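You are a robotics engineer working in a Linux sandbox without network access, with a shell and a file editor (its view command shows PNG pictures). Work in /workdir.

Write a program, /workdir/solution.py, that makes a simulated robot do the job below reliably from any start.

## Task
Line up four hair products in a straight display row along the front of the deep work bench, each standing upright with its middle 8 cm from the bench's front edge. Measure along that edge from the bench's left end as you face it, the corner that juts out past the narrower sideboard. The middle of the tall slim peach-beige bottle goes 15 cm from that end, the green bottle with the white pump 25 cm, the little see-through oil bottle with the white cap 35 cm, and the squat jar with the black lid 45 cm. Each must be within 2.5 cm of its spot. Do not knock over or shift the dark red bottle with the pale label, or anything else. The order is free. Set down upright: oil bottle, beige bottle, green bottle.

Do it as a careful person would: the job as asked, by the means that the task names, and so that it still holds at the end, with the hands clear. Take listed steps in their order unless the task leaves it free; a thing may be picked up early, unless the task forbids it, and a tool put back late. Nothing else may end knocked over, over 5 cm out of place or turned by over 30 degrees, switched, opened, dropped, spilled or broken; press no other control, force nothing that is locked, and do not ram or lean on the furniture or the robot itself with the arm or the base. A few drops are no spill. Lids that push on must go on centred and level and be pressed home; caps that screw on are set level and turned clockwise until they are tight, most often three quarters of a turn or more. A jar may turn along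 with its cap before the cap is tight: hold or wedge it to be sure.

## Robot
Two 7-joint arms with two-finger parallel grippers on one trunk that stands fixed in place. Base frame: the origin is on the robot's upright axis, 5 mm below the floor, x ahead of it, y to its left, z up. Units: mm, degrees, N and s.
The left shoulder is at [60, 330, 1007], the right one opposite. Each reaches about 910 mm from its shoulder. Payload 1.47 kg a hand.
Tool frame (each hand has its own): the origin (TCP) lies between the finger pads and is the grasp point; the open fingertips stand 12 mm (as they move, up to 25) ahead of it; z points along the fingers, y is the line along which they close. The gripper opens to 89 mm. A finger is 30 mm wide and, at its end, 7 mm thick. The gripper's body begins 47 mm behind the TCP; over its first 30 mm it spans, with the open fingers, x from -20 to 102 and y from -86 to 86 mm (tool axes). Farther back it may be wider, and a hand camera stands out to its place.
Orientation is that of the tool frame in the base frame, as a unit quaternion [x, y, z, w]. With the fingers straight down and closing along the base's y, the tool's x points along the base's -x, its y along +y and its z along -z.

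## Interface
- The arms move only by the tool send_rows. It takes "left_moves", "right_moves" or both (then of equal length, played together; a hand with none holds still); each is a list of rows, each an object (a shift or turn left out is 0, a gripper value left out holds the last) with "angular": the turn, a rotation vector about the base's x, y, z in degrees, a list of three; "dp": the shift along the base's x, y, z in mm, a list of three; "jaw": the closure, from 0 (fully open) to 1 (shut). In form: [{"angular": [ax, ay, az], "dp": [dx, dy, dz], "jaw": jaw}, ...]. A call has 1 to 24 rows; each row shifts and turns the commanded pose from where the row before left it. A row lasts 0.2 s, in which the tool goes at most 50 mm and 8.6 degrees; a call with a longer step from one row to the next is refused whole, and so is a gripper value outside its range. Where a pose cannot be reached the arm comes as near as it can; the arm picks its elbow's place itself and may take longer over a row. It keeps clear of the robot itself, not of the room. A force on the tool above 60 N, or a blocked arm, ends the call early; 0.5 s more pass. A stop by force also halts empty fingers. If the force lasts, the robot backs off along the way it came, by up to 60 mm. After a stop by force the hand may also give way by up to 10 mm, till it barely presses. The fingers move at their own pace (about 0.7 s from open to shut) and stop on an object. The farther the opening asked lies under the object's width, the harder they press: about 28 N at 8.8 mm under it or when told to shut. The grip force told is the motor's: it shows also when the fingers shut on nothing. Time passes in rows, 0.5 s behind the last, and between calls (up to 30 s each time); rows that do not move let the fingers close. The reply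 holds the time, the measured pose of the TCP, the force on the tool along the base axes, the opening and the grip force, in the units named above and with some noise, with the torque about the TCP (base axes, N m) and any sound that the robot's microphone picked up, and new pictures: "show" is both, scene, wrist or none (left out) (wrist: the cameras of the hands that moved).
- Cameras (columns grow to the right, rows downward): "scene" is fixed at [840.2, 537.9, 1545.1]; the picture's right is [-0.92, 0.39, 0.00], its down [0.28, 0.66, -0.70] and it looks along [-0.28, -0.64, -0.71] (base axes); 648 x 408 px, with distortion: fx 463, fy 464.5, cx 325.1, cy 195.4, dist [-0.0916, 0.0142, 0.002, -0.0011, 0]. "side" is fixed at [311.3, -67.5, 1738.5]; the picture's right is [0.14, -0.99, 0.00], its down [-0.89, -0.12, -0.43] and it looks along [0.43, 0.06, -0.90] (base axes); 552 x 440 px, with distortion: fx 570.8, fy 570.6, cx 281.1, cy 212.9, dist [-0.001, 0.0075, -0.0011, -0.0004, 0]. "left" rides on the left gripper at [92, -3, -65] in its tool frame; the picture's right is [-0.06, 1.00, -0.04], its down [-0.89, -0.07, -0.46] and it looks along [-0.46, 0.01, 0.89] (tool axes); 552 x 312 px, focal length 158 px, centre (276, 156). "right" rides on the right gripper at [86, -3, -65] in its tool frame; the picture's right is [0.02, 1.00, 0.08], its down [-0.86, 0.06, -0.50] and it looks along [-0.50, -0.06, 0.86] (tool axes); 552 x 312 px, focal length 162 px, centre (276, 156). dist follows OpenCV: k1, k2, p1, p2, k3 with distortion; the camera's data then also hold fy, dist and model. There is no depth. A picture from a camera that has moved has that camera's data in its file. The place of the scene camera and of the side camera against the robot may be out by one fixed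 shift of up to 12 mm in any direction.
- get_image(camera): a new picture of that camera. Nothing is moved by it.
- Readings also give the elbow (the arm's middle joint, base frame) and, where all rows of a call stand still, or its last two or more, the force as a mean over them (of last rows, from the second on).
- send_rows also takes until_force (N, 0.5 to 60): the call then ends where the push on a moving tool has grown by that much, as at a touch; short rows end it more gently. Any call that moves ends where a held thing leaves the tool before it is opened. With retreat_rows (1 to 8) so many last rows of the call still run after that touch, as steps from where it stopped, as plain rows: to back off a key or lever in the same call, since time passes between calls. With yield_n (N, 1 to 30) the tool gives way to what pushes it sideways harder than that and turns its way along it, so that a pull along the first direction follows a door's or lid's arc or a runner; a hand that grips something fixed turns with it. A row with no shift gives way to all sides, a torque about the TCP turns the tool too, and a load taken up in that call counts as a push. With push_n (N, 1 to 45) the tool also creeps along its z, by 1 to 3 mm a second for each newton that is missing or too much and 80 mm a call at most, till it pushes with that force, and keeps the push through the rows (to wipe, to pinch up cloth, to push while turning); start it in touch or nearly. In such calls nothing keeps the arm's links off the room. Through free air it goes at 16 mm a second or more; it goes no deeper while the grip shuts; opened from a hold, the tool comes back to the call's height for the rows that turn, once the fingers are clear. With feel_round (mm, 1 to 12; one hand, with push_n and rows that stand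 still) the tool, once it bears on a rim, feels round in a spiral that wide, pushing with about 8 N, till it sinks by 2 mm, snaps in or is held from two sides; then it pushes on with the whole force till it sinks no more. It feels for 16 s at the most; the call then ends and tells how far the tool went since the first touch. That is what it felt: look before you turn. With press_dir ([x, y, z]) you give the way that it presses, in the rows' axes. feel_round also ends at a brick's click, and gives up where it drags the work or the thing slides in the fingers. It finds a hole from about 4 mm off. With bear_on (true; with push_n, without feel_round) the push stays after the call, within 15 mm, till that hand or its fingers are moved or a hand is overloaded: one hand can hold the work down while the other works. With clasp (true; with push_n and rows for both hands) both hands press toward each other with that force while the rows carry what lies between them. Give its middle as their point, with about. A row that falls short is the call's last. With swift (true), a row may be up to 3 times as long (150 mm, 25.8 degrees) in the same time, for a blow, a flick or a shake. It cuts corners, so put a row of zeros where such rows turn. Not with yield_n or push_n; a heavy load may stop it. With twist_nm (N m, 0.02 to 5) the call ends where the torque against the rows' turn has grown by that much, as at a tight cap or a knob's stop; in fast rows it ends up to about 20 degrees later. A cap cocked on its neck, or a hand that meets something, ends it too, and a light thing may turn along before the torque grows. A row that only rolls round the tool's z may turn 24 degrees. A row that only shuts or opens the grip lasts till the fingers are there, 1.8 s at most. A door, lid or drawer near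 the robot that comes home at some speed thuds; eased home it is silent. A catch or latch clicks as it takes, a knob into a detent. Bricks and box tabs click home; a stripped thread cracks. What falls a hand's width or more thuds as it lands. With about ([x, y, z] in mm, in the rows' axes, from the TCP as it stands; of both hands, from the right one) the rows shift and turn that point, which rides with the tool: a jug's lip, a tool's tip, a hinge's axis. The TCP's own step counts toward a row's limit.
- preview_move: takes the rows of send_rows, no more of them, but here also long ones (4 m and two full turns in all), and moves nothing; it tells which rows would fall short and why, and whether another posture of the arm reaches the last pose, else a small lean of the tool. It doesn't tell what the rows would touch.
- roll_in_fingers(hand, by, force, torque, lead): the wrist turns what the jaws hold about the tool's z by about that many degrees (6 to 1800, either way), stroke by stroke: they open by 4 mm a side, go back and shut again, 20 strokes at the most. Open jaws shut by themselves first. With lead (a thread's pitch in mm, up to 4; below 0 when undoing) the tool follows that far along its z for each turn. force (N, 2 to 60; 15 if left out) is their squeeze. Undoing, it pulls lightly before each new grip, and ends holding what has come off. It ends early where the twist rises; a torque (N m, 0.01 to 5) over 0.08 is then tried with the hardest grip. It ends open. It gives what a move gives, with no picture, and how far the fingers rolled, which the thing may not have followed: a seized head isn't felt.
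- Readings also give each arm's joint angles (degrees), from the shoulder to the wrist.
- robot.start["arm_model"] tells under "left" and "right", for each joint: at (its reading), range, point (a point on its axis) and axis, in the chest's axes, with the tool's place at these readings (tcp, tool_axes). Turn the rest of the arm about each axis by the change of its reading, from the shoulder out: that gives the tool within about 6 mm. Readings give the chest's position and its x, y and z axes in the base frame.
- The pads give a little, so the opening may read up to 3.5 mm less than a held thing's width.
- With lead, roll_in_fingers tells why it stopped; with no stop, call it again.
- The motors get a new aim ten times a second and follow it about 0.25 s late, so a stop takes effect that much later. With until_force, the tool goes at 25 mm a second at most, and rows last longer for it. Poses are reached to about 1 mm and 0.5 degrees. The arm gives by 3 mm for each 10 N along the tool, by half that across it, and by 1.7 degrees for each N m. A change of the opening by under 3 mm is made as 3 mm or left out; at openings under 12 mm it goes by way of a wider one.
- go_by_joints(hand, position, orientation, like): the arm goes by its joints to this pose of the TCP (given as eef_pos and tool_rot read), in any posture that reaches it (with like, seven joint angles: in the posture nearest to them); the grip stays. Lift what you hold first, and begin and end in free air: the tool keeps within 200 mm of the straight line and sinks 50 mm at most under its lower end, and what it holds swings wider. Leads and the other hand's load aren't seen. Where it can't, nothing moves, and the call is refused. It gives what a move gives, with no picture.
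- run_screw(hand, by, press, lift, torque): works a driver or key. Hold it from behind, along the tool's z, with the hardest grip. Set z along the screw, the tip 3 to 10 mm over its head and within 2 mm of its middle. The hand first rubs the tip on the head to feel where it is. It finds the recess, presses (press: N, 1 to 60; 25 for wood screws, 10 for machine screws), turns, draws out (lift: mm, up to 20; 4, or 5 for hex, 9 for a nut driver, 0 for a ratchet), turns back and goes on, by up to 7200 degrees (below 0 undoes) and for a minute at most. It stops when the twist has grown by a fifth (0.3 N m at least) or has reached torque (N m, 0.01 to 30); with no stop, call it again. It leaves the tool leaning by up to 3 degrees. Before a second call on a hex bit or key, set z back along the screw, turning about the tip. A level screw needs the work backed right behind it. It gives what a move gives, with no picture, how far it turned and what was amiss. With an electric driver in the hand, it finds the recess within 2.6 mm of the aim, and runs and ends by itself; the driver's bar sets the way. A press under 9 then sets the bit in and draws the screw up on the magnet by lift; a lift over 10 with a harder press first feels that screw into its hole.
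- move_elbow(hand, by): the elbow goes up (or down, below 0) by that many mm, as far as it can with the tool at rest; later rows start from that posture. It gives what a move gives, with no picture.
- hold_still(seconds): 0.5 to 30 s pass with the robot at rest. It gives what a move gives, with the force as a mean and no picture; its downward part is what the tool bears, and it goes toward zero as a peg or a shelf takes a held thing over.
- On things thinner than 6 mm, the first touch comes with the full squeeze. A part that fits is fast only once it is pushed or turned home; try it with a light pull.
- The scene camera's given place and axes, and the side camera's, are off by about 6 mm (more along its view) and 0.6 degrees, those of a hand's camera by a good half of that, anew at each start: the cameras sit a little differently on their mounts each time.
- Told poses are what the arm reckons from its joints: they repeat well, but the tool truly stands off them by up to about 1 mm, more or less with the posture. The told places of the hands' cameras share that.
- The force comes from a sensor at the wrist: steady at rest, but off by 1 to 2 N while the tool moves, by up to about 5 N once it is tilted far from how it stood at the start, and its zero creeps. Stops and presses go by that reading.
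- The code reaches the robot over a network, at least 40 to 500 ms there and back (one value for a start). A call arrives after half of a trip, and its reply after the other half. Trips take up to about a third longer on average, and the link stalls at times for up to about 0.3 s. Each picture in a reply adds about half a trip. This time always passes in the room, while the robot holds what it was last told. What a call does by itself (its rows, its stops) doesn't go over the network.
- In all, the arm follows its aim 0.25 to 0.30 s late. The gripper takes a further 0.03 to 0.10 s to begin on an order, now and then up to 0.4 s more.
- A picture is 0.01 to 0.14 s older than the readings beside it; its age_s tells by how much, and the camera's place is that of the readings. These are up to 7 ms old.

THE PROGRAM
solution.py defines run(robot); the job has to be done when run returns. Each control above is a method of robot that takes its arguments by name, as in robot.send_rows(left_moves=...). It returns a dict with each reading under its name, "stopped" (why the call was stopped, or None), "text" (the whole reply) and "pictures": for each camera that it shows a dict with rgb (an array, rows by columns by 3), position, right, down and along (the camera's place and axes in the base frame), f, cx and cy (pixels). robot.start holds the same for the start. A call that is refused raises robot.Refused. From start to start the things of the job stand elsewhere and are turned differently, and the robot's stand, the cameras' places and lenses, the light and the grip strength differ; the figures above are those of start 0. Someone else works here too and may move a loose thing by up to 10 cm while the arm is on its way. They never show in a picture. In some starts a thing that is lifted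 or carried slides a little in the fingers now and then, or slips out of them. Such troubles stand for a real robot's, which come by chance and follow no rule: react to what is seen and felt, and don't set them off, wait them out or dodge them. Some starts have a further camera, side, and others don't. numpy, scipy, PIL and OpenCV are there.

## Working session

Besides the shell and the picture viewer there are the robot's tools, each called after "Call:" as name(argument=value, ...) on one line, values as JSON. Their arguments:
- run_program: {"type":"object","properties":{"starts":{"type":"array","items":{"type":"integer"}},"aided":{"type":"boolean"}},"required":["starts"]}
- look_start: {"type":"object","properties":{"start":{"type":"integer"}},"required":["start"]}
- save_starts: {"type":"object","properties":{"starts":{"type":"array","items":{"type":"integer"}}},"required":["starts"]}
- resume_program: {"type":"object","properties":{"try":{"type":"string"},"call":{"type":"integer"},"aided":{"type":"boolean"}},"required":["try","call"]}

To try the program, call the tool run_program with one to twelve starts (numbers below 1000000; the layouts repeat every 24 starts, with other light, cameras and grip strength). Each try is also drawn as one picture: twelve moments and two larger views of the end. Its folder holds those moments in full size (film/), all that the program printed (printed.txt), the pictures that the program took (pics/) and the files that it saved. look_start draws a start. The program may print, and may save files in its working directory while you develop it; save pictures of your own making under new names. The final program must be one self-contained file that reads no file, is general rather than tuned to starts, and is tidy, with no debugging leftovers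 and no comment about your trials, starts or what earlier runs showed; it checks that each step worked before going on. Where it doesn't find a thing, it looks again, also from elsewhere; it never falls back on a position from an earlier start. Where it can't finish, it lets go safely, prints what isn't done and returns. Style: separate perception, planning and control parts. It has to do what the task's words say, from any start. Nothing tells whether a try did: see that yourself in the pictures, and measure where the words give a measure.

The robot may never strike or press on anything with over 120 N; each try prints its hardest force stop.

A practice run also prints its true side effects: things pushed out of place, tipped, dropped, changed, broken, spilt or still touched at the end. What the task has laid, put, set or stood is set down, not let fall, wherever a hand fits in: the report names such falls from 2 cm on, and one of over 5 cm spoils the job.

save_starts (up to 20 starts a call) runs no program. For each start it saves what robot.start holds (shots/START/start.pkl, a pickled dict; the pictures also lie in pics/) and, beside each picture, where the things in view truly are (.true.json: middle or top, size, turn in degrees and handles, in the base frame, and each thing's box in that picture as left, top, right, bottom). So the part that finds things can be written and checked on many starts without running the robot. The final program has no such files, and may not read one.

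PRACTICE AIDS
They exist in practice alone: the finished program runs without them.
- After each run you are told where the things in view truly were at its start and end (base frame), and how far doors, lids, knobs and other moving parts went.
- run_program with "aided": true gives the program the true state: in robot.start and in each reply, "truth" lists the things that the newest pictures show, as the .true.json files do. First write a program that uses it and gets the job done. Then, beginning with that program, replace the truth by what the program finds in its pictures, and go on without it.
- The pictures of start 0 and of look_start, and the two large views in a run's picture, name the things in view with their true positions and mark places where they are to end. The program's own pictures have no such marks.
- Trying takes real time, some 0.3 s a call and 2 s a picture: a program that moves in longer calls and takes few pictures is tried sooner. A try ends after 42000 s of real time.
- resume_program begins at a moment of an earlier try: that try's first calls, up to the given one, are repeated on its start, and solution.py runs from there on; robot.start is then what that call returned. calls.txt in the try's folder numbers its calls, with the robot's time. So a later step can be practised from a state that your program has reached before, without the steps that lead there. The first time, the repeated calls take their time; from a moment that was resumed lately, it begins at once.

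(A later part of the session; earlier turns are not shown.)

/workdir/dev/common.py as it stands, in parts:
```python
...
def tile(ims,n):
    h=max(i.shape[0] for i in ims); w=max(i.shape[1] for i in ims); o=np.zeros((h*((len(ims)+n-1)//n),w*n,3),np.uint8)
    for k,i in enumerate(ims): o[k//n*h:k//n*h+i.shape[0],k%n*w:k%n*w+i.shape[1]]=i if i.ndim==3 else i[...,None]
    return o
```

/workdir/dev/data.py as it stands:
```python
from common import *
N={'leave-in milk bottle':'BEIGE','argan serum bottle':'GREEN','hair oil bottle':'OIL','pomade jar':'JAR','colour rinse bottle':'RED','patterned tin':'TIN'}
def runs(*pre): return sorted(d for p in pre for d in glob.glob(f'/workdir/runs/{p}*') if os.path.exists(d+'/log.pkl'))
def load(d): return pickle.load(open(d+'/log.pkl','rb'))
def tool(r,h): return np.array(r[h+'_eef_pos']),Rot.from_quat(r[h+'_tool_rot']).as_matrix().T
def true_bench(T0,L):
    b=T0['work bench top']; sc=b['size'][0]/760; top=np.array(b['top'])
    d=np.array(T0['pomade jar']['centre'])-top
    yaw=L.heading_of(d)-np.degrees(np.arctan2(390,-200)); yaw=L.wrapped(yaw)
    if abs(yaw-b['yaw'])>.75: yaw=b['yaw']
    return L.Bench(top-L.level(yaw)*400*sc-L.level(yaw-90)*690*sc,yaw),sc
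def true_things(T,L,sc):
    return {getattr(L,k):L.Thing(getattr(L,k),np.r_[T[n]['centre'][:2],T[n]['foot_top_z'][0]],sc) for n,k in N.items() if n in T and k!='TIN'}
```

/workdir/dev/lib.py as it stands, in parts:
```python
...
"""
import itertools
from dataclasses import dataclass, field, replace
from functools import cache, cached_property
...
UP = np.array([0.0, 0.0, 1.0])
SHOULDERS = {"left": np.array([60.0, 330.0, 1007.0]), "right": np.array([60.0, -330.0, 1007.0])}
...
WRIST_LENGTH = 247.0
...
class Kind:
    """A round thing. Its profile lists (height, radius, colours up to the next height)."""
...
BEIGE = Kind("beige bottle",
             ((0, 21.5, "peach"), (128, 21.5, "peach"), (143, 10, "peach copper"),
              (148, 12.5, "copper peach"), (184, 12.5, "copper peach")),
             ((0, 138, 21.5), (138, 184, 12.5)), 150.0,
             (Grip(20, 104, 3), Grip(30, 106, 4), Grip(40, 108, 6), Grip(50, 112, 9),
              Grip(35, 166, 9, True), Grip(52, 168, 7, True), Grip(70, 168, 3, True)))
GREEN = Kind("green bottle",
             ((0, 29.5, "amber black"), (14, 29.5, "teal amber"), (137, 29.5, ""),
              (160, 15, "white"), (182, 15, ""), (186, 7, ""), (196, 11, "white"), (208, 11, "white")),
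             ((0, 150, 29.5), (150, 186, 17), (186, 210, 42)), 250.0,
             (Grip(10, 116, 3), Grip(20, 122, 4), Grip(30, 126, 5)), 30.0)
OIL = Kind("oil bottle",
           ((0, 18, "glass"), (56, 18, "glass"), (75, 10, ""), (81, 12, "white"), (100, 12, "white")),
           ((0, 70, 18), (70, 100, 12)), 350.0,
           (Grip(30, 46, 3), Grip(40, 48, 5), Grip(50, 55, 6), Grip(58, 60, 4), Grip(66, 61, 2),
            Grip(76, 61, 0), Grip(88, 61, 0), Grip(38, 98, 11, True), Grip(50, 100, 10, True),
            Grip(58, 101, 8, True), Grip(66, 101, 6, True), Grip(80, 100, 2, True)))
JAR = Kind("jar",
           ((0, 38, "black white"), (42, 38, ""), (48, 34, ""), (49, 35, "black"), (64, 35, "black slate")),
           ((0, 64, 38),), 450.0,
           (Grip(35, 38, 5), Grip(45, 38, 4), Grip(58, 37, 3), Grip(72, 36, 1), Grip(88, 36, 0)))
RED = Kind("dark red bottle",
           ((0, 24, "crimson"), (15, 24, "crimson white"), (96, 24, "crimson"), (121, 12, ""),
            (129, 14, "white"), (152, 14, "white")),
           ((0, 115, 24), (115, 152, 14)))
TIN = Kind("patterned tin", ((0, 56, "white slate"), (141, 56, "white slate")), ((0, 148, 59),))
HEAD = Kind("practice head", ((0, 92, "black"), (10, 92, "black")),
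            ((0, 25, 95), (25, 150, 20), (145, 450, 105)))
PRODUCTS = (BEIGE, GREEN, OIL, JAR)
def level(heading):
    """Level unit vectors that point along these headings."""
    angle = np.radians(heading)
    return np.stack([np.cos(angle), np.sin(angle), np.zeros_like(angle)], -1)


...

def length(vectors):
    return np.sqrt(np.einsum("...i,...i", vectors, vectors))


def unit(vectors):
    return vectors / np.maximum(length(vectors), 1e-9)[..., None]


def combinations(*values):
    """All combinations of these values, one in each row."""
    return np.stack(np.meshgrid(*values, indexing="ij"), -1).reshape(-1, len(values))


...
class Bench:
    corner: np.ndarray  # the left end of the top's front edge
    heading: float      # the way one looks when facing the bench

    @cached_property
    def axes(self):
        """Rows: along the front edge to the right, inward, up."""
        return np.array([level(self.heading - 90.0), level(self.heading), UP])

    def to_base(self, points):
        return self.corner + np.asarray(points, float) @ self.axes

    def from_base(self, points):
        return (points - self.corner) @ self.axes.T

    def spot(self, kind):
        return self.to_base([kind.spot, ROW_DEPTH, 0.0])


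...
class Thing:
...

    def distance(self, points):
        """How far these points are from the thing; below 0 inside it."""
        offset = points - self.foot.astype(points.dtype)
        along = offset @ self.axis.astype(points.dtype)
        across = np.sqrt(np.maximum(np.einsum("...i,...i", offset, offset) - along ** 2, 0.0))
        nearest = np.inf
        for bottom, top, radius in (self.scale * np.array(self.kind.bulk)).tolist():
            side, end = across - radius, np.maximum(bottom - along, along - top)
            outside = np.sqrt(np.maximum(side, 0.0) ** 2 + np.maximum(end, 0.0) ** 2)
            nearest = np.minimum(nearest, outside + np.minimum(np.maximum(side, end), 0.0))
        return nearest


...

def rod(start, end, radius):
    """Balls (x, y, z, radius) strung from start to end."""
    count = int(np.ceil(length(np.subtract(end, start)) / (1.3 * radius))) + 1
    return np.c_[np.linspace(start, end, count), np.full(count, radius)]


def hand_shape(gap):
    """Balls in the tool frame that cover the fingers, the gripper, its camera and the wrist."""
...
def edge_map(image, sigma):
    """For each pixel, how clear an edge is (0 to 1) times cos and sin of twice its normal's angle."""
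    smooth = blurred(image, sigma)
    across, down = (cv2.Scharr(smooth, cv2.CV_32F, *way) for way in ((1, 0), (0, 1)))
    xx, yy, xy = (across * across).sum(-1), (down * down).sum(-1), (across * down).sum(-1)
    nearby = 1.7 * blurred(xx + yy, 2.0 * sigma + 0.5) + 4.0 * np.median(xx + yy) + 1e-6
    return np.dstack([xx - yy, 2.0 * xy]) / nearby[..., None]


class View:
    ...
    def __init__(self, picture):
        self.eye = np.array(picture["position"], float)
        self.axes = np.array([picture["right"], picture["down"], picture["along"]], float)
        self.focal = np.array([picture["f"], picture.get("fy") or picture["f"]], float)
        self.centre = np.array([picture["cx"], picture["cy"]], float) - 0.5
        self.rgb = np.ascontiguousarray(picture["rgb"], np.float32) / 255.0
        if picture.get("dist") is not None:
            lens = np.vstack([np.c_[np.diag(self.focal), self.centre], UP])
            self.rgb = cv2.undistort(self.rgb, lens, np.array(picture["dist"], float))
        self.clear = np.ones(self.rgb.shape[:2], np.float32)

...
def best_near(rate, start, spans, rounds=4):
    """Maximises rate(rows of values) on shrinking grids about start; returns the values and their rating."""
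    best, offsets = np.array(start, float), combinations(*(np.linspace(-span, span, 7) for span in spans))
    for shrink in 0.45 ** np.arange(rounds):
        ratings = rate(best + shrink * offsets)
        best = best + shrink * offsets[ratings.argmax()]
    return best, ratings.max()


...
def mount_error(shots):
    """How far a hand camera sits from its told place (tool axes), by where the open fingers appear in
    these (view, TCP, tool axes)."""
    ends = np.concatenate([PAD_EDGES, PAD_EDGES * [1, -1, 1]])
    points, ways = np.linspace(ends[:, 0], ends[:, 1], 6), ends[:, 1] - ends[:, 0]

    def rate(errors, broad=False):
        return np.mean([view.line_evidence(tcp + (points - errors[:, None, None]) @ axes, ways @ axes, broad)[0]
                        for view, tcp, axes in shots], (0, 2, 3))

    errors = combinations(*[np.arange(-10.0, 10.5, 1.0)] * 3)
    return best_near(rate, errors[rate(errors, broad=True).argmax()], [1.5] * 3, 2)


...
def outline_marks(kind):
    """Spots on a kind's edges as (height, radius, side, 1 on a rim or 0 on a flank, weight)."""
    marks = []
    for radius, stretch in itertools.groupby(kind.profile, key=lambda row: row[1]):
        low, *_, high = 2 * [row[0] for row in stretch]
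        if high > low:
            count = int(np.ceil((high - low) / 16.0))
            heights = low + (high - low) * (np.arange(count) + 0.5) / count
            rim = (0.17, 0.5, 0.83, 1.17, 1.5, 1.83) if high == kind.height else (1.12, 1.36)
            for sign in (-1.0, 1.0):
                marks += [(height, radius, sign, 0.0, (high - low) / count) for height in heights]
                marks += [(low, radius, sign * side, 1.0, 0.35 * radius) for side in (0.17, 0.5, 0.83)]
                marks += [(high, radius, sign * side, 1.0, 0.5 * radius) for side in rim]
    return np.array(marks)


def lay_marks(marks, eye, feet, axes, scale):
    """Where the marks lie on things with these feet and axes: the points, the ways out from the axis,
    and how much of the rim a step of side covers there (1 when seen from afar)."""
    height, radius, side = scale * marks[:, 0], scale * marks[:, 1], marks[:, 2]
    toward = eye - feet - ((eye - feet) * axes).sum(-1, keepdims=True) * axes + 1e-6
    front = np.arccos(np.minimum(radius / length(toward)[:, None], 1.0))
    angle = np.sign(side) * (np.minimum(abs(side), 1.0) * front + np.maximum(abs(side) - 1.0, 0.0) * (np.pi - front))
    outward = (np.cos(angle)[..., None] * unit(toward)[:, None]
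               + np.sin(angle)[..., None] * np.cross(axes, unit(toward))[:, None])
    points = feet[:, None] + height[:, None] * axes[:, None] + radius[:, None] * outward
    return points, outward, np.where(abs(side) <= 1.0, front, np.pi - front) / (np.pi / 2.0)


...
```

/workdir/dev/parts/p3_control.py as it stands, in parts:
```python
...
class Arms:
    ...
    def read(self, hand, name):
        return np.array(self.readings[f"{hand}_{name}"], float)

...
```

```bash
cd /workdir/dev/parts; cat > p1a_view.py <<'E'
# ================================================================================== perception

COLOURS = {  # ranges of log(red / green), log(green / blue) and brightness, against white
    "peach": ((0.11, 0.28), (0.07, 0.30), (0.48, 2.0)),
    "copper": ((0.22, 0.55), (0.10, 0.40), (0.45, 2.0)),
    "teal": ((-0.34, -0.08), (-0.03, 0.14), (0.22, 1.0)),
    "amber": ((0.38, 1.30), (0.25, 1.50), (0.10, 0.55)),
    "crimson": ((0.35, 1.30), (-0.70, -0.06), (0.12, 0.95)),
    "pink": ((0.07, 0.20), (-0.07, 0.02), (0.48, 1.3)),
    "white": ((-0.05, 0.05), (-0.06, 0.12), (0.58, 2.0)),
    "glass": ((-0.04, 0.07), (0.06, 0.20), (0.28, 0.8)),
    "black": ((-0.06, 0.06), (-0.08, 0.08), (-1.0, 0.4)),
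    "slate": ((-0.04, 0.02), (-0.07, 0.03), (0.35, 0.9))}
COLOUR_FADES = np.array([0.05, 0.05, 0.12], np.float32)
OPPONENT_COLOURS = np.array([[0.33, 0.33, 0.33], [1.3, -1.3, 0.0], [0.5, 0.5, -1.0]], np.float32)
PAD_EDGES = np.array([[(-10, 44.4, 10), (10, 44.4, 10)], [(-15, 44.4, -20), (-15, 44.4, 5)],
                      [(15, 50.5, -24), (15, 50.5, 5)], [(14, 46.0, 9), (14, 49.0, 9)]])


def blurred(image, sigma):
    return cv2.GaussianBlur(image, (0, 0), sigma)


def white_level(rgb):
    """How white looks in this picture."""
    pixels = cv2.blur(np.ascontiguousarray(rgb, np.float32), (3, 3))[::2, ::2].reshape(-1, 3) + 1.0
    pixels = pixels[pixels.min(1) > 0.72 * pixels.max(1)]
    light = pixels.mean(1)
    white = np.percentile(light, 94)
    grey = np.argsort(np.abs(light - min(0.8 * white, 175.0)))[:len(light) // 12]
    return np.median(pixels[grey] / light[grey, None], 0) * white


def edge_map(image, sigma):
    """For each pixel, how clear an edge is (0 to 1) times cos and sin of twice its normal's angle."""
    smooth = blurred(image, sigma)
    across, down = (cv2.Scharr(smooth, cv2.CV_32F, *way) for way in ((1, 0), (0, 1)))
    xx, yy, xy = (across * across).sum(-1), (down * down).sum(-1), (across * down).sum(-1)
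    nearby = 1.7 * blurred(xx + yy, 2.0 * sigma + 0.5) + 4.0 * np.median(xx + yy) + 1e-6
    return np.dstack([xx - yy, 2.0 * xy]) / nearby[..., None]


class View:
    """One picture with its camera, freed of distortion and colour cast."""

    def __init__(self, picture, white):
        self.eye = np.array(picture["position"], float)
        self.axes = np.array([picture["right"], picture["down"], picture["along"]], float)
        self.focal = np.array([picture["f"], picture.get("fy") or picture["f"]], float)
        self.centre = np.array([picture["cx"], picture["cy"]], float) - 0.5
        rgb = np.ascontiguousarray(picture["rgb"] / white, np.float32)
        if picture.get("dist") is not None:
            lens = np.vstack([np.c_[np.diag(self.focal), self.centre], UP])
            rgb = cv2.undistort(rgb, lens, np.array(picture["dist"], float))
        self.depths = np.full(rgb.shape[:2], 3000.0, np.float32)  # how far each pixel sees
        self.edges = [edge_map(np.sqrt(rgb + 0.02) @ OPPONENT_COLOURS.T, sigma) for sigma in (0.8, 1.6)]
        red, green, blue = cv2.split(blurred(rgb, 0.8) + 0.02)
        self.tones = np.dstack([np.log(red / green), np.log(green / blue), np.max([red, green, blue], 0)])
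        self.wood = (np.clip((red - green - 0.02) / 0.025, 0.0, 1.0) * np.clip((0.13 - red + green) / 0.02, 0.0, 1.0)
                     * np.clip((0.72 - self.tones[..., 2]) / 0.12, 0.0, 1.0))
        self._likeness = {}

    def likeness(self, colours):
        """For each pixel, how well it has one of these colours (0 to 1)."""
        if colours not in self._likeness:
            ranges = np.array([COLOURS[name] for name in colours.split()], np.float32)[:, None, None]
            beyond = np.maximum(ranges[..., 0] - self.tones, self.tones - ranges[..., 1]) / COLOUR_FADES
            self._likeness[colours] = np.clip(1.0 - beyond, 0.0, 1.0).prod(-1).max(0)
        return self._likeness[colours]

    def behind(self, balls):
        """This view with whatever lies behind these balls left out."""
        rows, columns = self.depths.shape
        plane = (combinations(np.arange(1, rows, 3), np.arange(1, columns, 3))[:, ::-1] - self.centre) / self.focal
        rays = unit(np.c_[plane, np.ones(len(plane))] @ self.axes).astype(np.float32)
        depths = np.full(len(rays), 3000.0, np.float32)
        for offset, radius in zip((balls[:, :3] - self.eye).astype(np.float32), balls[:, 3]):
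            if offset @ self.axes[2] > 0.0 and length(offset) > 1.5 * radius:
                hit = rays @ offset > np.sqrt(offset @ offset - radius ** 2)
                depths[hit] = np.minimum(depths[hit], length(offset))
        view = copy.copy(self)
        view.depths = np.minimum(self.depths, cv2.resize(depths.reshape((rows + 1) // 3, -1), (columns, rows),
                                                         interpolation=cv2.INTER_NEAREST))
        return view

    def pixels(self, points):
        local = (points - self.eye) @ self.axes.T
        pixels = self.centre + self.focal * local[..., :2] / np.maximum(local[..., 2:], 1.0)
        return np.where(local[..., 2:] > 1.0, np.clip(pixels, -9.0, 9999.0), -9.0).astype(np.float32)

    def sample(self, image, points):
        """The image's values where these points appear, and whether they are in sight."""
        pixels = self.pixels(points).reshape(-1, 2)
        padded = np.pad(pixels, ((0, 512 - len(pixels) % 512), (0, 0))).reshape(-1, 512, 2)
        values = cv2.remap(image, padded, None, cv2.INTER_LINEAR).reshape(-1, *image.shape[2:])
        depths = cv2.remap(self.depths, padded, None, cv2.INTER_NEAREST).ravel()
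        return (values[:len(pixels)].reshape(points.shape[:-1] + image.shape[2:]),
                depths[:len(pixels)].reshape(points.shape[:-1]) > length(points - self.eye))

    def edge_at(self, points, directions, broad=False):
        """How well edges run through these points in these directions (-1 to 1), and whether they are in sight."""
        found, seen = self.sample(self.edges[broad], points)
        normals = np.cross(points - self.eye, directions)
        x, y = normals @ self.axes[0], normals @ self.axes[1]
        return ((x * x - y * y) * found[..., 0] + 2.0 * x * y * found[..., 1]) / (x * x + y * y + 1e-12), seen


def best_near(rate, start, spans, rounds=3):
    """Maximises rate(rows of values) on shrinking grids about start; returns the values and their rating."""
    best, offsets = np.array(start, float), combinations(*(np.unique(np.linspace(-span, span, 7)) for span in spans))
    for shrink in 0.45 ** np.arange(rounds):
        ratings = rate(best + shrink * offsets)
        best = best + shrink * offsets[ratings.argmax()]
    return best, ratings.max()


def mount_error(shots):
    """How far a hand camera sits from its told place (tool axes), by where the open fingers appear in
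    these (view, TCP, tool axes)."""
    ends = np.concatenate([PAD_EDGES, PAD_EDGES * [1, -1, 1]])
    points, ways = np.linspace(ends[:, 0], ends[:, 1], 6), ends[:, 1] - ends[:, 0]

    def rate(errors, broad=False):
        return np.mean([view.edge_at(tcp + (points - errors[:, None, None]) @ axes, ways @ axes, broad)[0]
                        for view, tcp, axes in shots], (0, 2, 3))

    errors = combinations(*[np.arange(-10.0, 10.5, 1.0)] * 3)
    return best_near(rate, errors[rate(errors, broad=True).argmax()], [1.5] * 3, 2)[0]


E
cat > p1b_shape.py <<'E'
@cache
def surface_marks(kind):
    """Spots on a kind's surface as (height, radius, side, upward part of the normal, weight), and the
    colours of each. Side is 0 facing the camera, 1 or -1 on the outline and 2 at the back."""
    marks, colours = [], []
    for (low, wide, words), (high, narrow, _) in itertools.pairwise(kind.profile):
        slant = np.hypot(high - low, wide - narrow)
        count = int(np.ceil(slant / 24.0))
        for share, side in combinations((np.arange(count) + 0.5) / count, (-0.5, 0.0, 0.5) if words else ()):
            marks.append((low + share * (high - low), wide + share * (narrow - wide), side,
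                          (wide - narrow) / slant, np.sqrt(slant) / count / 3.0))
            colours.append(words)
    top, radius, words = kind.profile[-1]
    for side in (-1.0, 0.0, 1.0, 2.0):
        marks.append((top, 0.5 * radius, side, 1.0, np.sqrt(2.0 * radius) / 4.0))
        colours.append(words)
    return np.array(marks), np.array(colours)


@cache
def outline_marks(kind):
    """Spots on a kind's edges as (height, radius, side, 1 on a rim or 0 on a flank, weight)."""
    marks = []
    for radius, stretch in itertools.groupby(kind.profile, key=lambda row: row[1]):
        heights = [row[0] for row in stretch]
        low, high = heights[0], heights[-1]
        count = int(np.ceil((high - low) / 16.0))
        rim = (0.17, 0.5, 0.83, 1.17, 1.5, 1.83) if high == kind.height else (1.12, 1.36)
        for sign in (-1.0, 1.0) if count else ():
            marks += [(low + (high - low) * (step + 0.5) / count, radius, sign, 0.0, (high - low) / count)
                      for step in range(count)]
            marks += [(low, radius, sign * side, 1.0, 0.35 * radius) for side in (0.17, 0.5, 0.83)]
            marks += [(high, radius, sign * side, 1.0, 0.5 * radius) for side in rim]
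    return np.array(marks)


def lay_marks(marks, eye, feet, axes, scale):
    """Where the marks lie on things with these feet and axes: the points, the ways out from the axis,
    and how much of the rim each stands for (1 when seen from afar)."""
    height, radius, side = scale * marks[:, 0], scale * marks[:, 1], marks[:, 2]
    toward = eye - feet - dot(eye - feet, axes)[:, None] * axes + 1e-6
    front = np.arccos(np.minimum(radius / length(toward)[:, None], 1.0))
    angle = np.sign(side) * (np.minimum(abs(side), 1.0) * front + np.maximum(abs(side) - 1.0, 0.0) * (np.pi - front))
    outward = (np.cos(angle)[..., None] * unit(toward)[:, None]
               + np.sin(angle)[..., None] * np.cross(axes, unit(toward))[:, None])
    points = feet[:, None] + height[:, None] * axes[:, None] + radius[:, None] * outward
    return points, outward, np.where(abs(side) <= 1.0, front, np.pi - front) / (np.pi / 2.0)


def tally(values, seen, weights):
    """The weighted mean of the values, counting those out of sight as 0, and the share in sight."""
    return np.array([dot(values * seen, weights), dot(seen, weights)]) / (weights.sum(-1) + 1e-9)


def colour_match(view, thing, feet, axes):
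    marks, colours = surface_marks(thing.kind)
    points, outward, _ = lay_marks(marks, view.eye, feet, axes, thing.scale)
    normals = np.sqrt(1.0 - marks[:, 3:4] ** 2) * outward + marks[:, 3:4] * axes[:, None]
    values, seen = np.zeros((2, len(feet), len(marks)))
    for words in set(colours):
        those = colours == words
        values[:, those], seen[:, those] = view.sample(view.likeness(words), points[:, those])
    return tally(values, seen, marks[:, 4] * np.maximum(dot(normals, unit(view.eye - points)) - 0.1, 0.0))


def outline_match(view, thing, feet, axes, broad):
    marks = outline_marks(thing.kind)
    points, outward, share = lay_marks(marks, view.eye, feet, axes, thing.scale)
    directions = np.where(marks[:, 3:4] > 0.0, np.cross(axes[:, None], outward), axes[:, None])
    sight = view.eye - points
    return tally(*view.edge_at(points, directions, broad),
                 marks[:, 4] * share * length(np.cross(directions, sight)) / dot(sight, sight))


def rate_places(views, thing, feet, axes=UP, broad=False):
    """How well the thing matches the views with its foot at each of these places (about 0 to 1),
    and in how many views it is in sight there."""
    axes = np.broadcast_to(axes, feet.shape)
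    colour, faces = sum(colour_match(view, thing, feet, axes) for view in views)
    outline, edges = sum(outline_match(view, thing, feet, axes, broad) for view in views)
    doubt = 0.1 * len(views)
    return np.sqrt(colour / (faces + doubt) * np.maximum(outline, 0.0) / (edges + doubt)), (faces + edges) / 2.0


def refine(views, thing, reach=6.0, rise=0.0):
    """The thing at its best place nearby, and how well it matches there."""
    foot, rating = best_near(lambda feet: rate_places(views, thing, feet)[0], thing.foot, [reach, reach, rise])
    return replace(thing, foot=foot), rating


def search(views, thing, feet):
    """The thing at the best of these places, and how well it matches there."""
    colour, faces = sum(colour_match(view, thing, feet, np.broadcast_to(UP, feet.shape)) for view in views)
    feet = feet[np.argsort(-colour / (faces + 0.2 * len(views)))[:1200]]
    ratings, found = rate_places(views, thing, feet, broad=True)[0], []
    for _ in range(3):
        foot = feet[ratings.argmax()]
        ratings[length(feet - foot) < 20.0] = -1.0
        found.append(refine(views, replace(thing, foot=foot)))
    return max(found, key=lambda each: each[1])


def rate_borders(views, points, inward, broad=False):
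    """How well the wood ends along each row of points, lying on their inward side (about 0 to 1)."""
    reach, total = (22.0 if broad else 8.0) * inward, 0.0
    for view in views:
        edge, _ = view.edge_at(points, np.cross(UP, inward), broad)
        (inside, seen), (outside, seen_too) = (view.sample(view.wood, points + way) for way in (reach, -reach))
        total += tally((edge + inside - outside) / 2.0, 1.0 * seen * seen_too, np.ones(points.shape[-2]))
    return total[0] / (total[1] + 0.15 * len(views))


def rate_fronts(views, fronts, broad=False):
    """Rates front edges of the bench, given as rows of (heading, distance from the robot, height)."""
    inward = level(fronts[:, :1])
    middle = fronts[:, None, 1:2] * inward + fronts[:, None, 2:] * UP
    along = np.linspace(-270.0, 420.0, 12 if broad else 70)[:, None] * np.cross(inward, UP)
    return rate_borders(views, middle + along, inward, broad)


def bench_with_front(views, front):
    """The bench that has this front edge and the best left end, and how well that end matches."""
    bench = Bench(front[1] * level(front[0]) + front[2] * UP, front[0])
    ends = np.arange(-700.0, 0.0)
    points = bench.to_base(combinations(ends, np.arange(8.0, 240.0, 8.0), [0.0])).reshape(len(ends), -1, 3)
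    ratings = rate_borders(views, points, bench.axes[0]) + rate_borders(views, points, bench.axes[0], True)
    return replace(bench, corner=bench.to_base([ends[ratings.argmax()], 0.0, 0.0])), ratings.max() / 2.0


def find_bench(views):
    """The bench, roughly, and how well it matches."""
    fronts = combinations(np.arange(-70.0, 71.0, 2.0), np.arange(440.0, 761.0, 10.0), np.arange(730.0, 900.0, 20.0))
    front = fronts[rate_fronts(views, fronts, broad=True).argmax()]
    front, rating = best_near(lambda rows: rate_fronts(views, rows), front, [2.0, 12.0, 21.0])
    bench, end_rating = bench_with_front(views, front)
    return bench, min(rating, end_rating)


def refine_bench(views, bench, height):
    """The bench, whose top is at this height, and how well it matches."""
    fronts = combinations(bench.heading + np.arange(-4.0, 4.1, 0.5),
                          bench.corner @ bench.axes[1] + np.arange(-30.0, 31.0, 2.0), [height])
    front, rating = best_near(lambda rows: rate_fronts(views, rows), fronts[rate_fronts(views, fronts).argmax()],
                              [0.5, 2.0, 0.0], 2)
    bench, end_rating = bench_with_front(views, front)
    return bench, min(rating, end_rating)


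E
python - <<'E'
s=open('p0_model.py').read()
s=s.replace('import itertools\n','import copy\nimport itertools\n')
s=s.replace('''def length(vectors):
    return np.sqrt(np.einsum("...i,...i", vectors, vectors))
''','''def dot(first, second):
    return np.einsum("...i,...i", first, second)


def length(vectors):
    return np.sqrt(dot(vectors, vectors))
''').replace('np.einsum("...i,...i", offset, offset)','dot(offset, offset)')
s=s.replace('(15, 24, "crimson white")','(15, 24, "crimson pink")').replace('(0, 29.5, "amber black")','(0, 29.5, "")')
s=s.replace('(143, 10, "peach copper")','(143, 10, "")').replace('"copper peach"','"copper"')
s=s.replace('''TIN = Kind("patterned tin", ((0, 56, "white slate"), (141, 56, "white slate")), ((0, 148, 59),))
''','')
s=s.replace('''    def distance(self, points):''','''    @cached_property
    def balls(self):
        """Balls that roughly fill the thing."""
        heights, radii = self.scale * np.array([row[:2] for row in self.kind.profile]).T
        levels = np.arange(heights[-1] - radii[-1] / 2.0, radii[0] / 2.0, -10.0)
        return np.c_[self.foot + levels[:, None] * self.axis, np.interp(levels, heights, radii) + 2.0]

    def distance(self, points):''')
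s+='''def arm_shape(readings, hand):
    """Balls in the base frame that cover an arm as these readings tell of it."""
    tcp, axes = tool_frame(readings, hand)
    balls, elbow = hand_shape(readings[f"{hand}_finger_gap"]), np.array(readings[f"{hand}_elbow"], float)
    return np.vstack([np.c_[tcp + balls[:, :3] @ axes, balls[:, 3]],
                      rod(tcp - WRIST_LENGTH * axes[2], elbow, 70), rod(elbow, SHOULDERS[hand], 75)])


'''
s=s.replace('def rod(','''def tool_frame(readings, hand):
    """The TCP and the tool's axes (as rows) in these readings."""
    return np.array(readings[f"{hand}_eef_pos"], float), Rotation.from_quat(readings[f"{hand}_tool_rot"]).as_matrix().T


def rod(''')
open('p0_model.py','w').write(s)
E
cd ..; cat > mk.sh <<'E'
cd /workdir/dev; cat parts/p0_model.py parts/p1?_*.py > lib.py
E
sh mk.sh
cat > vw.py <<'E'
from data import *
import lib as L
from lib import *
import time,sys
def mkview(p,r,white,c,err=None):
    v=View(p,white)
    if err is not None and c in err: v.eye=v.eye+err[c]@tool_frame(r,c)[1]
    return v.behind(np.vstack([arm_shape(r,h) for h in SHOULDERS]))
def allviews(P,tags=None):
    W={}; out=[]; err={}
    for h in SHOULDERS: err[h]=mount_error([(View(p,white_level(p['rgb'])),*tool_frame(r,h)) for tag,c,r,p,T in P if c==h and tag in('start','rest')])
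    for tag,c,r,p,T in P:
        W.setdefault(c,[]).append(white_level(p['rgb']))
        if tags is None or tag.split()[0] in tags:
            v=mkview(p,r,np.median(W[c],0),c,err); v.tag,v.cam,v.r,v.p,v.T=tag,c,r,p,T; out.append(v)
    return out
E
cat > t6.py <<'E'
from vw import *
for d in runs('009','010')[int(sys.argv[1])::2]:
    P,C=load(d); tb,sc=true_bench(P[0][4],L); t0=time.time(); V=allviews(P,('start','rest','survey')); t1=time.time()
    b,r=find_bench([v for v in V if v.tag!='survey']); t2=time.time()
    S=[v for v in V if v.tag in('survey',)]
    b2,r2=refine_bench(S,b,tb.corner[2])
    o=f'{d[-3:]} {tb.from_base(b.corner)} {b.heading-tb.heading:.1f} {r:.2f} | {tb.from_base(b2.corner)[:2]} {b2.heading-tb.heading:.1f} {r2:.2f} |'
    TT=true_things(S[-1].T,L,sc); t3=time.time()
    for k in(BEIGE,RED,GREEN,JAR,OIL,HEAD):
        feet=b2.to_base(combinations(np.arange(10,960,8),np.arange(10,520,8),[0]))
        t,r=search(S,Thing(k,None),feet); t2_,r2=search(S,Thing(k,None),feet[length(feet-t.foot)>35])
        o+=f' {k.name[:3]} {tb.from_base(t.foot)[:2] if k is HEAD else (t.foot-TT[k].foot)[:2]} {r:.2f}/{r2:.2f}'
    print(o,f'{t1-t0:.0f} {t2-t1:.0f} {(time.time()-t3)/2:.0f}s',flush=True)
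E
cat > par.sh <<'E'
export OMP_NUM_THREADS=1 OPENBLAS_NUM_THREADS=1
f=$1; shift
python $f 0 "$@" > a.txt 2>&1 & python $f 1 "$@" > b.txt 2>&1; wait; cat a.txt b.txt
E
bash par.sh t6.py
```

```text
107 [ -4.4   5.1 -29.6] -0.1 0.37 | [ 3.8 -2. ] -0.0 0.43 | bei [-2.8  2. ] 0.83/0.30 dar [-2.8  2.5] 0.76/0.31 gre [-3.  1.] 0.58/0.29 jar [-4.4  1.8] 0.57/0.33 oil [-2.9  2.1] 0.78/0.26 pra [698.6 404. ] 0.52/0.44 1 1 1s
t97 [ -2.2  -1.7 -16.4] -0.1 0.35 | [ 0.5 -3.2] 0.2 0.46 | bei [-2.8  2. ] 0.83/0.29 dar [-1.8  1.6] 0.79/0.28 gre [-4.4  1.2] 0.68/0.33 jar [-3.7  1.9] 0.58/0.40 oil [-1.9  1.5] 0.74/0.30 pra [691.  406.6] 0.56/0.35 1 0 1s
101 [ -3.7  -1.1 -17.4] 0.1 0.29 | [5. 1.] 0.0 0.44 | bei [-0.4 -1.2] 0.85/0.31 dar [-0.7 -1.6] 0.76/0.31 gre [-1.5 -1.4] 0.60/0.29 jar [-1.7 -2.8] 0.59/0.41 oil [-0.3 -2.1] 0.79/0.28 pra [703.9 407.3] 0.51/0.27 1 0 1s
103 [-16.5   6.5 -29.1] 0.0 0.34 | [-1.5 -1.8] 0.0 0.39 | bei [-2.8  0.1] 0.86/0.29 dar [-2.6  3.4] 0.71/0.28 gre [-3.9 -1. ] 0.60/0.30 jar [-2.1  1.7] 0.58/0.41 oil [-2.1  3.5] 0.73/0.27 pra [685.3 398.1] 0.58/0.41 1 1 1s
105 [ -0.1  -4.9 -10.6] 0.1 0.47 | [9.8 0.6] 0.0 0.39 | bei [-1.1  0.5] 0.80/0.30 dar [-1.6 -1.2] 0.75/0.27 gre [-2.  -1.1] 0.61/0.28 jar [-2.7 -3. ] 0.52/0.39 oil [-1.6 -1.4] 0.80/0.31 pra [701.3 405.1] 0.49/0.36 1 1 1s
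108 [ -4.2  -3.3 -16.4] 0.1 0.49 | [ 3.5 -0.2] -0.1 0.33 | bei [-1.3  0.8] 0.81/0.25 dar [-1.3  1.6] 0.71/0.36 gre [-2.   0.9] 0.61/0.40 jar [-1.1  0.5] 0.50/0.41 oil [-1.2  0.7] 0.71/0.33 pra [689.3 402. ] 0.60/0.35 1 1 2s
t98 [ -2.6  -1.6 -21. ] 0.2 0.37 | [ 2.1 -1.3] 0.0 0.36 | bei [-2.6 -0.6] 0.84/0.31 dar [-2.5  0.1] 0.76/0.25 gre [-2.5  0.9] 0.56/0.31 jar [-3.  -0.9] 0.57/0.40 oil [-3.5  0.2] 0.75/0.27 pra [691.6 407.5] 0.53/0.42 1 0 2s
t96 [ -6.7  -2.2 -21.6] 0.3 0.45 | [ 2.1 -2.2] 0.1 0.36 | bei [-2.9  0.5] 0.89/0.34 dar [-2.2  0.3] 0.71/0.35 gre [-2.5  0.3] 0.65/0.30 jar [-2.8  0.2] 0.53/0.34 oil [-2.3  0.7] 0.75/0.30 pra [705.8 408.8] 0.56/0.38 1 1 1s
100 [-17.8  -5.7 -14.7] 0.2 0.46 | [ 0.5 -1.1] -0.0 0.57 | bei [-3.1  1.6] 0.90/0.27 dar [-2.5  1.9] 0.84/0.28 gre [-4.   1.7] 0.67/0.31 jar [-4.1  0.6] 0.52/0.39 oil [-3.6  1.5] 0.86/0.26 pra [698.7 408.1] 0.57/0.30 1 1 1s
102 [-35.9   3.6 -24.1] -0.3 0.32 | [-0.9  2.8] -0.3 0.59 | bei [-1.5 -0.7] 0.74/0.34 dar [-0.7  0.1] 0.71/0.29 gre [-1.6 -1.7] 0.54/0.35 jar [-1.6  0.1] 0.52/0.37 oil [-1.1 -0.7] 0.84/0.28 pra [695.5 408.4] 0.59/0.39 1 0 1s
104 [ -5.5  -8.2 -13.7] 0.4 0.36 | [-1.6 -2.9] 0.3 0.31 | bei [-2.3  1.9] 0.81/0.23 dar [-1.6 -1.4] 0.76/0.30 gre [-3.1  0.3] 0.57/0.33 jar [-1.2  2.8] 0.48/0.42 oil [-1.7 -2. ] 0.73/0.28 pra [690.2 405. ] 0.55/0.39 1 0 1s
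106 [  3.1  -2.3 -15.7] 0.0 0.59 | [10.4 -5.3] 0.6 0.44 | bei [-4.9 -2.5] 0.77/0.32 dar [-2.5 -1.3] 0.77/0.30 gre [-4.6  1.4] 0.61/0.36 jar [-5.9 -1.9] 0.52/0.41 oil [-3.  -1.4] 0.80/0.33 pra [693.8 407.8] 0.55/0.35 1 0 1s
109 [-13.4   1.2 -25.9] 0.2 0.39 | [-0.7 -1.2] -0.0 0.43 | bei [-2.1  2.7] 0.74/0.27 dar [0.  2.2] 0.70/0.29 gre [-3.1  3.7] 0.62/0.30 jar [-0.5  3.6] 0.62/0.41 oil [0.8 3.2] 0.76/0.26 pra [697.9 403.4] 0.55/0.42 1 1 2s
t99 [ -1.9  -7.6 -13. ] 0.4 0.48 | [ 1.9 -3.1] 0.3 0.56 | bei [-1.8  0.5] 0.86/0.29 dar [-1.2 -0.2] 0.81/0.33 gre [-1.2  1.4] 0.62/0.25 jar [-2.8 -0.7] 0.57/0.32 oil [-1.2  0.9] 0.77/0.28 pra [681.4 402.3] 0.56/0.35 1 1 2s
```

```bash
cd /workdir/dev; cat > t7.py <<'E'
from vw import *
out={}
for d in runs('009','010')[int(sys.argv[1])::2]:
    P,C=load(d); tb,sc=true_bench(P[0][4],L)
    V=allviews(P,('survey','over','near','at','left'))
    for h in SHOULDERS:
        vs=[v for v in V if v.cam==h]
        if not any(v.tag.startswith('at') for v in vs): continue
        items=[]
        for v in vs:
            TT=true_things(v.T,L,sc); v.A=tool_frame(v.r,h)[1]; v.e0=v.eye.copy(); v.a0=v.axes.copy()
            for k,t in TT.items():
                if abs(t.foot[2]-tb.corner[2])<2 and rate_places([v],t,t.foot[None])[1]>.6 and (v.tag=='survey' or k.name in v.tag or k is BEIGE): items.append((v,t))
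        def f(x,broad):
            for v in vs:
                v.eye=v.e0+x[:3]@v.A; v.axes=Rot.from_rotvec(x[3:]@v.A*.15,degrees=True).apply(v.a0)
            return -np.mean([outline_match(v,t,t.foot[None],UP[None],broad)[0] for v,t in items])
        x=np.zeros(6)
        for broad in(True,False): r=optimize.minimize(f,x,(broad,),method='Nelder-Mead',options=dict(initial_simplex=x+np.r_[np.zeros((1,6)),2*np.eye(6)],maxfev=350)); x=r.x
        e=(vs[0].e0-vs[0].p['position'])@vs[0].A.T
        print(d[-3:],h,e,'more',x[:3],(x[3:]*.15).round(2).tolist(),round(-f(x*0,False),2),round(-r.fun,2),flush=True); out[d,h]=(e,x)
pickle.dump(out,open(f'cal{sys.argv[1]}.pkl','wb'))
E
bash par.sh t7.py; python - <<'E'
import pickle,numpy as np
o={**pickle.load(open('/workdir/dev/cal0.pkl','rb')),**pickle.load(open('/workdir/dev/cal1.pkl','rb'))}
X=np.array([x for e,x in o.values()]); E=np.array([e for e,x in o.values()])
print(np.median(X,0),X.std(0),E.mean(0),(E+X[:,:3]).mean(0),(E+X[:,:3]).std(0))
E
```

```text
107 right [ 0.  -2.3  0.8] more [ 1.8  1.1 -0.7] [0.18, 0.44, 0.14] 0.4 0.64
t97 right [-0.2 -1.8  3. ] more [ 3.4 -0.6  0.2] [-0.38, 0.01, 0.01] 0.34 0.8
101 left [ 3.5 -3.5 -5.8] more [ 3.7 -0.1  1. ] [0.01, -0.29, 0.41] 0.58 0.75
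101 right [-2.8  1.  -0.5] more [ 3.   0.1 -0.6] [0.34, -0.11, 0.08] 0.5 0.8
103 left [-1.8 -1.8  1. ] more [ 3.8  0.8 -1. ] [0.25, 0.01, 0.09] 0.46 0.74
103 right [ 0.3 -0.8 -3.8] more [ 2.4 -1.8 -0.9] [-0.68, 0.07, -0.21] 0.45 0.72
105 left [-4.7 -4.   0.2] more [ 6.4  1.2 -0.6] [0.36, -0.67, 0.26] 0.58 0.72
105 right [-3.8 -4.3  8. ] more [ 4.5  0.8 -2.7] [0.22, -0.01, 0.25] 0.39 0.64
108 right [-1.   0.5 -1.2] more [ 2.6  0.8 -0.4] [0.21, -0.05, 0.21] 0.54 0.77
t98 left [-2.1 -4.7 -0.7] more [ 5.5 -0.  -0.8] [-0.3, -0.33, 0.45] 0.37 0.54
t98 right [-1.3 -2.5  1.8] more [ 3.4  0.3 -0.4] [0.07, 0.1, 0.03] 0.45 0.81
t96 left [ 0.5  4.  -0.2] more [ 4.2 -0.5 -1. ] [0.14, -0.11, -0.28] 0.41 0.78
t96 right [-4.5 -5.5  1.3] more [2.8 0.6 0.5] [-0.08, -0.33, 0.36] 0.55 0.85
100 left [-0.3  3.2 -5.2] more [ 3.9 -0.  -0.3] [0.27, -0.33, -0.08] 0.52 0.85
100 right [-0.8 -2.5  0.3] more [ 1.6  0.2 -1.2] [-0.34, 0.54, 0.02] 0.39 0.9
102 left [ 0.5 -1.3  3.5] more [ 2.8  0.  -0.2] [0.04, -0.06, 0.0] 0.5 0.76
102 right [-2.8 -0.2 -1. ] more [ 1.9 -1.3  0.7] [0.11, -0.42, -0.51] 0.67 0.92
104 left [-2.5 -2.3  3.3] more [ 4.2 -0.8  0.4] [-0.27, -0.34, -0.19] 0.46 0.79
104 right [ 1.5 -2.7  2.8] more [ 3.2  0.4 -1.2] [0.03, 0.1, 0.44] 0.39 0.7
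106 left [ 1.2 -2.   1.8] more [ 5.3  0.2 -0.2] [-0.03, -0.3, 0.29] 0.52 0.71
106 right [-7.  -2.5  1.2] more [ 3.2 -0.5 -1.5] [-0.06, 0.63, 0.29] 0.28 0.79
109 right [-5.   2.3  6.2] more [ 3.2 -0.7 -1.1] [-0.44, 0.03, -0.07] 0.46 0.73
t99 left [ 1.5 -2.   3.2] more [ 3.6  0.2 -0.3] [-0.18, -0.01, 0.19] 0.47 0.72
t99 right [-3.8 -1.2 -2.5] more [ 3.  -0.4 -0.2] [0.0, 0.05, -0.04] 0.49 0.85
[ 3.29590783  0.07986987 -0.47260932  0.12070772 -0.20470031  0.54881251] [1.12675178 0.72014588 0.77495959 1.74058021 1.97465475 1.5828773 ] [-1.47083333 -1.534375    0.72604167] [ 2.00402225 -1.52590433  0.20155406] [2.61640176 2.16339047 2.87865846]
```

```bash
cd /workdir/dev; python - <<'E'
s=open('parts/p1a_view.py').read()
i=s.index('PAD_EDGES = '); j=s.index('def blurred')
s=s[:i]+'''FINGER_EDGES = np.array([[(-10, 45.9, 12.4), (10, 45.9, 12.4)], [(-15, 45.9, -20), (-15, 45.9, 7)],
                         [(15, 52.9, -22), (15, 52.9, 8)], [(14, 48.0, 12), (14, 51.0, 12)]])


'''+s[j:].replace('PAD_EDGES','FINGER_EDGES')
open('parts/p1a_view.py','w').write(s)
E
sh mk.sh; cat > t8.py <<'E'
from vw import *
cal={**pickle.load(open('cal0.pkl','rb')),**pickle.load(open('cal1.pkl','rb'))}
acc={}; D=[]
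for d in runs('009','010'):
    P,C=load(d); tb,sc=true_bench(P[0][4],L)
    V=allviews(P,('survey','over','near','left')); done=set()
    for v in V:
        if (d,v.cam) not in cal: continue
        e,x=cal[d,v.cam]; A=tool_frame(v.r,v.cam)[1]; eye=v.p['position']+(e+x[:3])@A
        if v.cam not in done: D.append((eye-v.eye)@A.T); done.add(v.cam)
        v.eye=eye; v.axes=Rot.from_rotvec(x[3:]@A*.15,degrees=True).apply(v.axes)
        TT=true_things(v.T,L,sc)
        for k,t in TT.items():
            if abs(t.foot[2]-tb.corner[2])>2: continue
            w=v.behind(np.vstack([o.balls for o in TT.values() if o is not t]))
            hr=combinations(np.arange(-8,216,1.),np.arange(4,46,.5))
            for n,sides in enumerate(((-.4,0,.4),(-1,1),(1.6,2,-1.6))):
              for side in sides:
                p,o,sh=lay_marks(np.c_[hr,np.full(len(hr),side)],v.eye,t.foot[None],UP[None],sc)
                dr=np.cross(UP,o) if n!=1 else UP+0*o
                e_,s=w.edge_at(p,dr); s=s*sh*(length(np.cross(dr,unit(v.eye-p))))
                a=acc.setdefault((k.name,n),np.zeros((2,len(hr)))); a[0]+=(e_*s)[0]; a[1]+=s[0]
print(np.mean(D,0),np.std(D,0))
ims=[]
for (k,n),a in acc.items():
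    im=cv2.resize(cv2.applyColorMap(np.uint8(np.clip(a[0]/(a[1]+1)*255,0,255)).reshape(224,-1)[::-1],cv2.COLORMAP_JET),(126,896),interpolation=0)
    K=[x for x in(*PRODUCTS,RED) if x.name==k][0]
    for h,r,_ in K.profile: cv2.circle(im,(int((r-4)*3+.75),int((215-h)*4+2)),2,(255,255,255),-1)
    ims.append(im)
cv2.imwrite('g.png',tile(ims,15))
E
python t8.py
```

```text
[ 0.2  0.  -0.2] [1.1 0.8 0.8]
```

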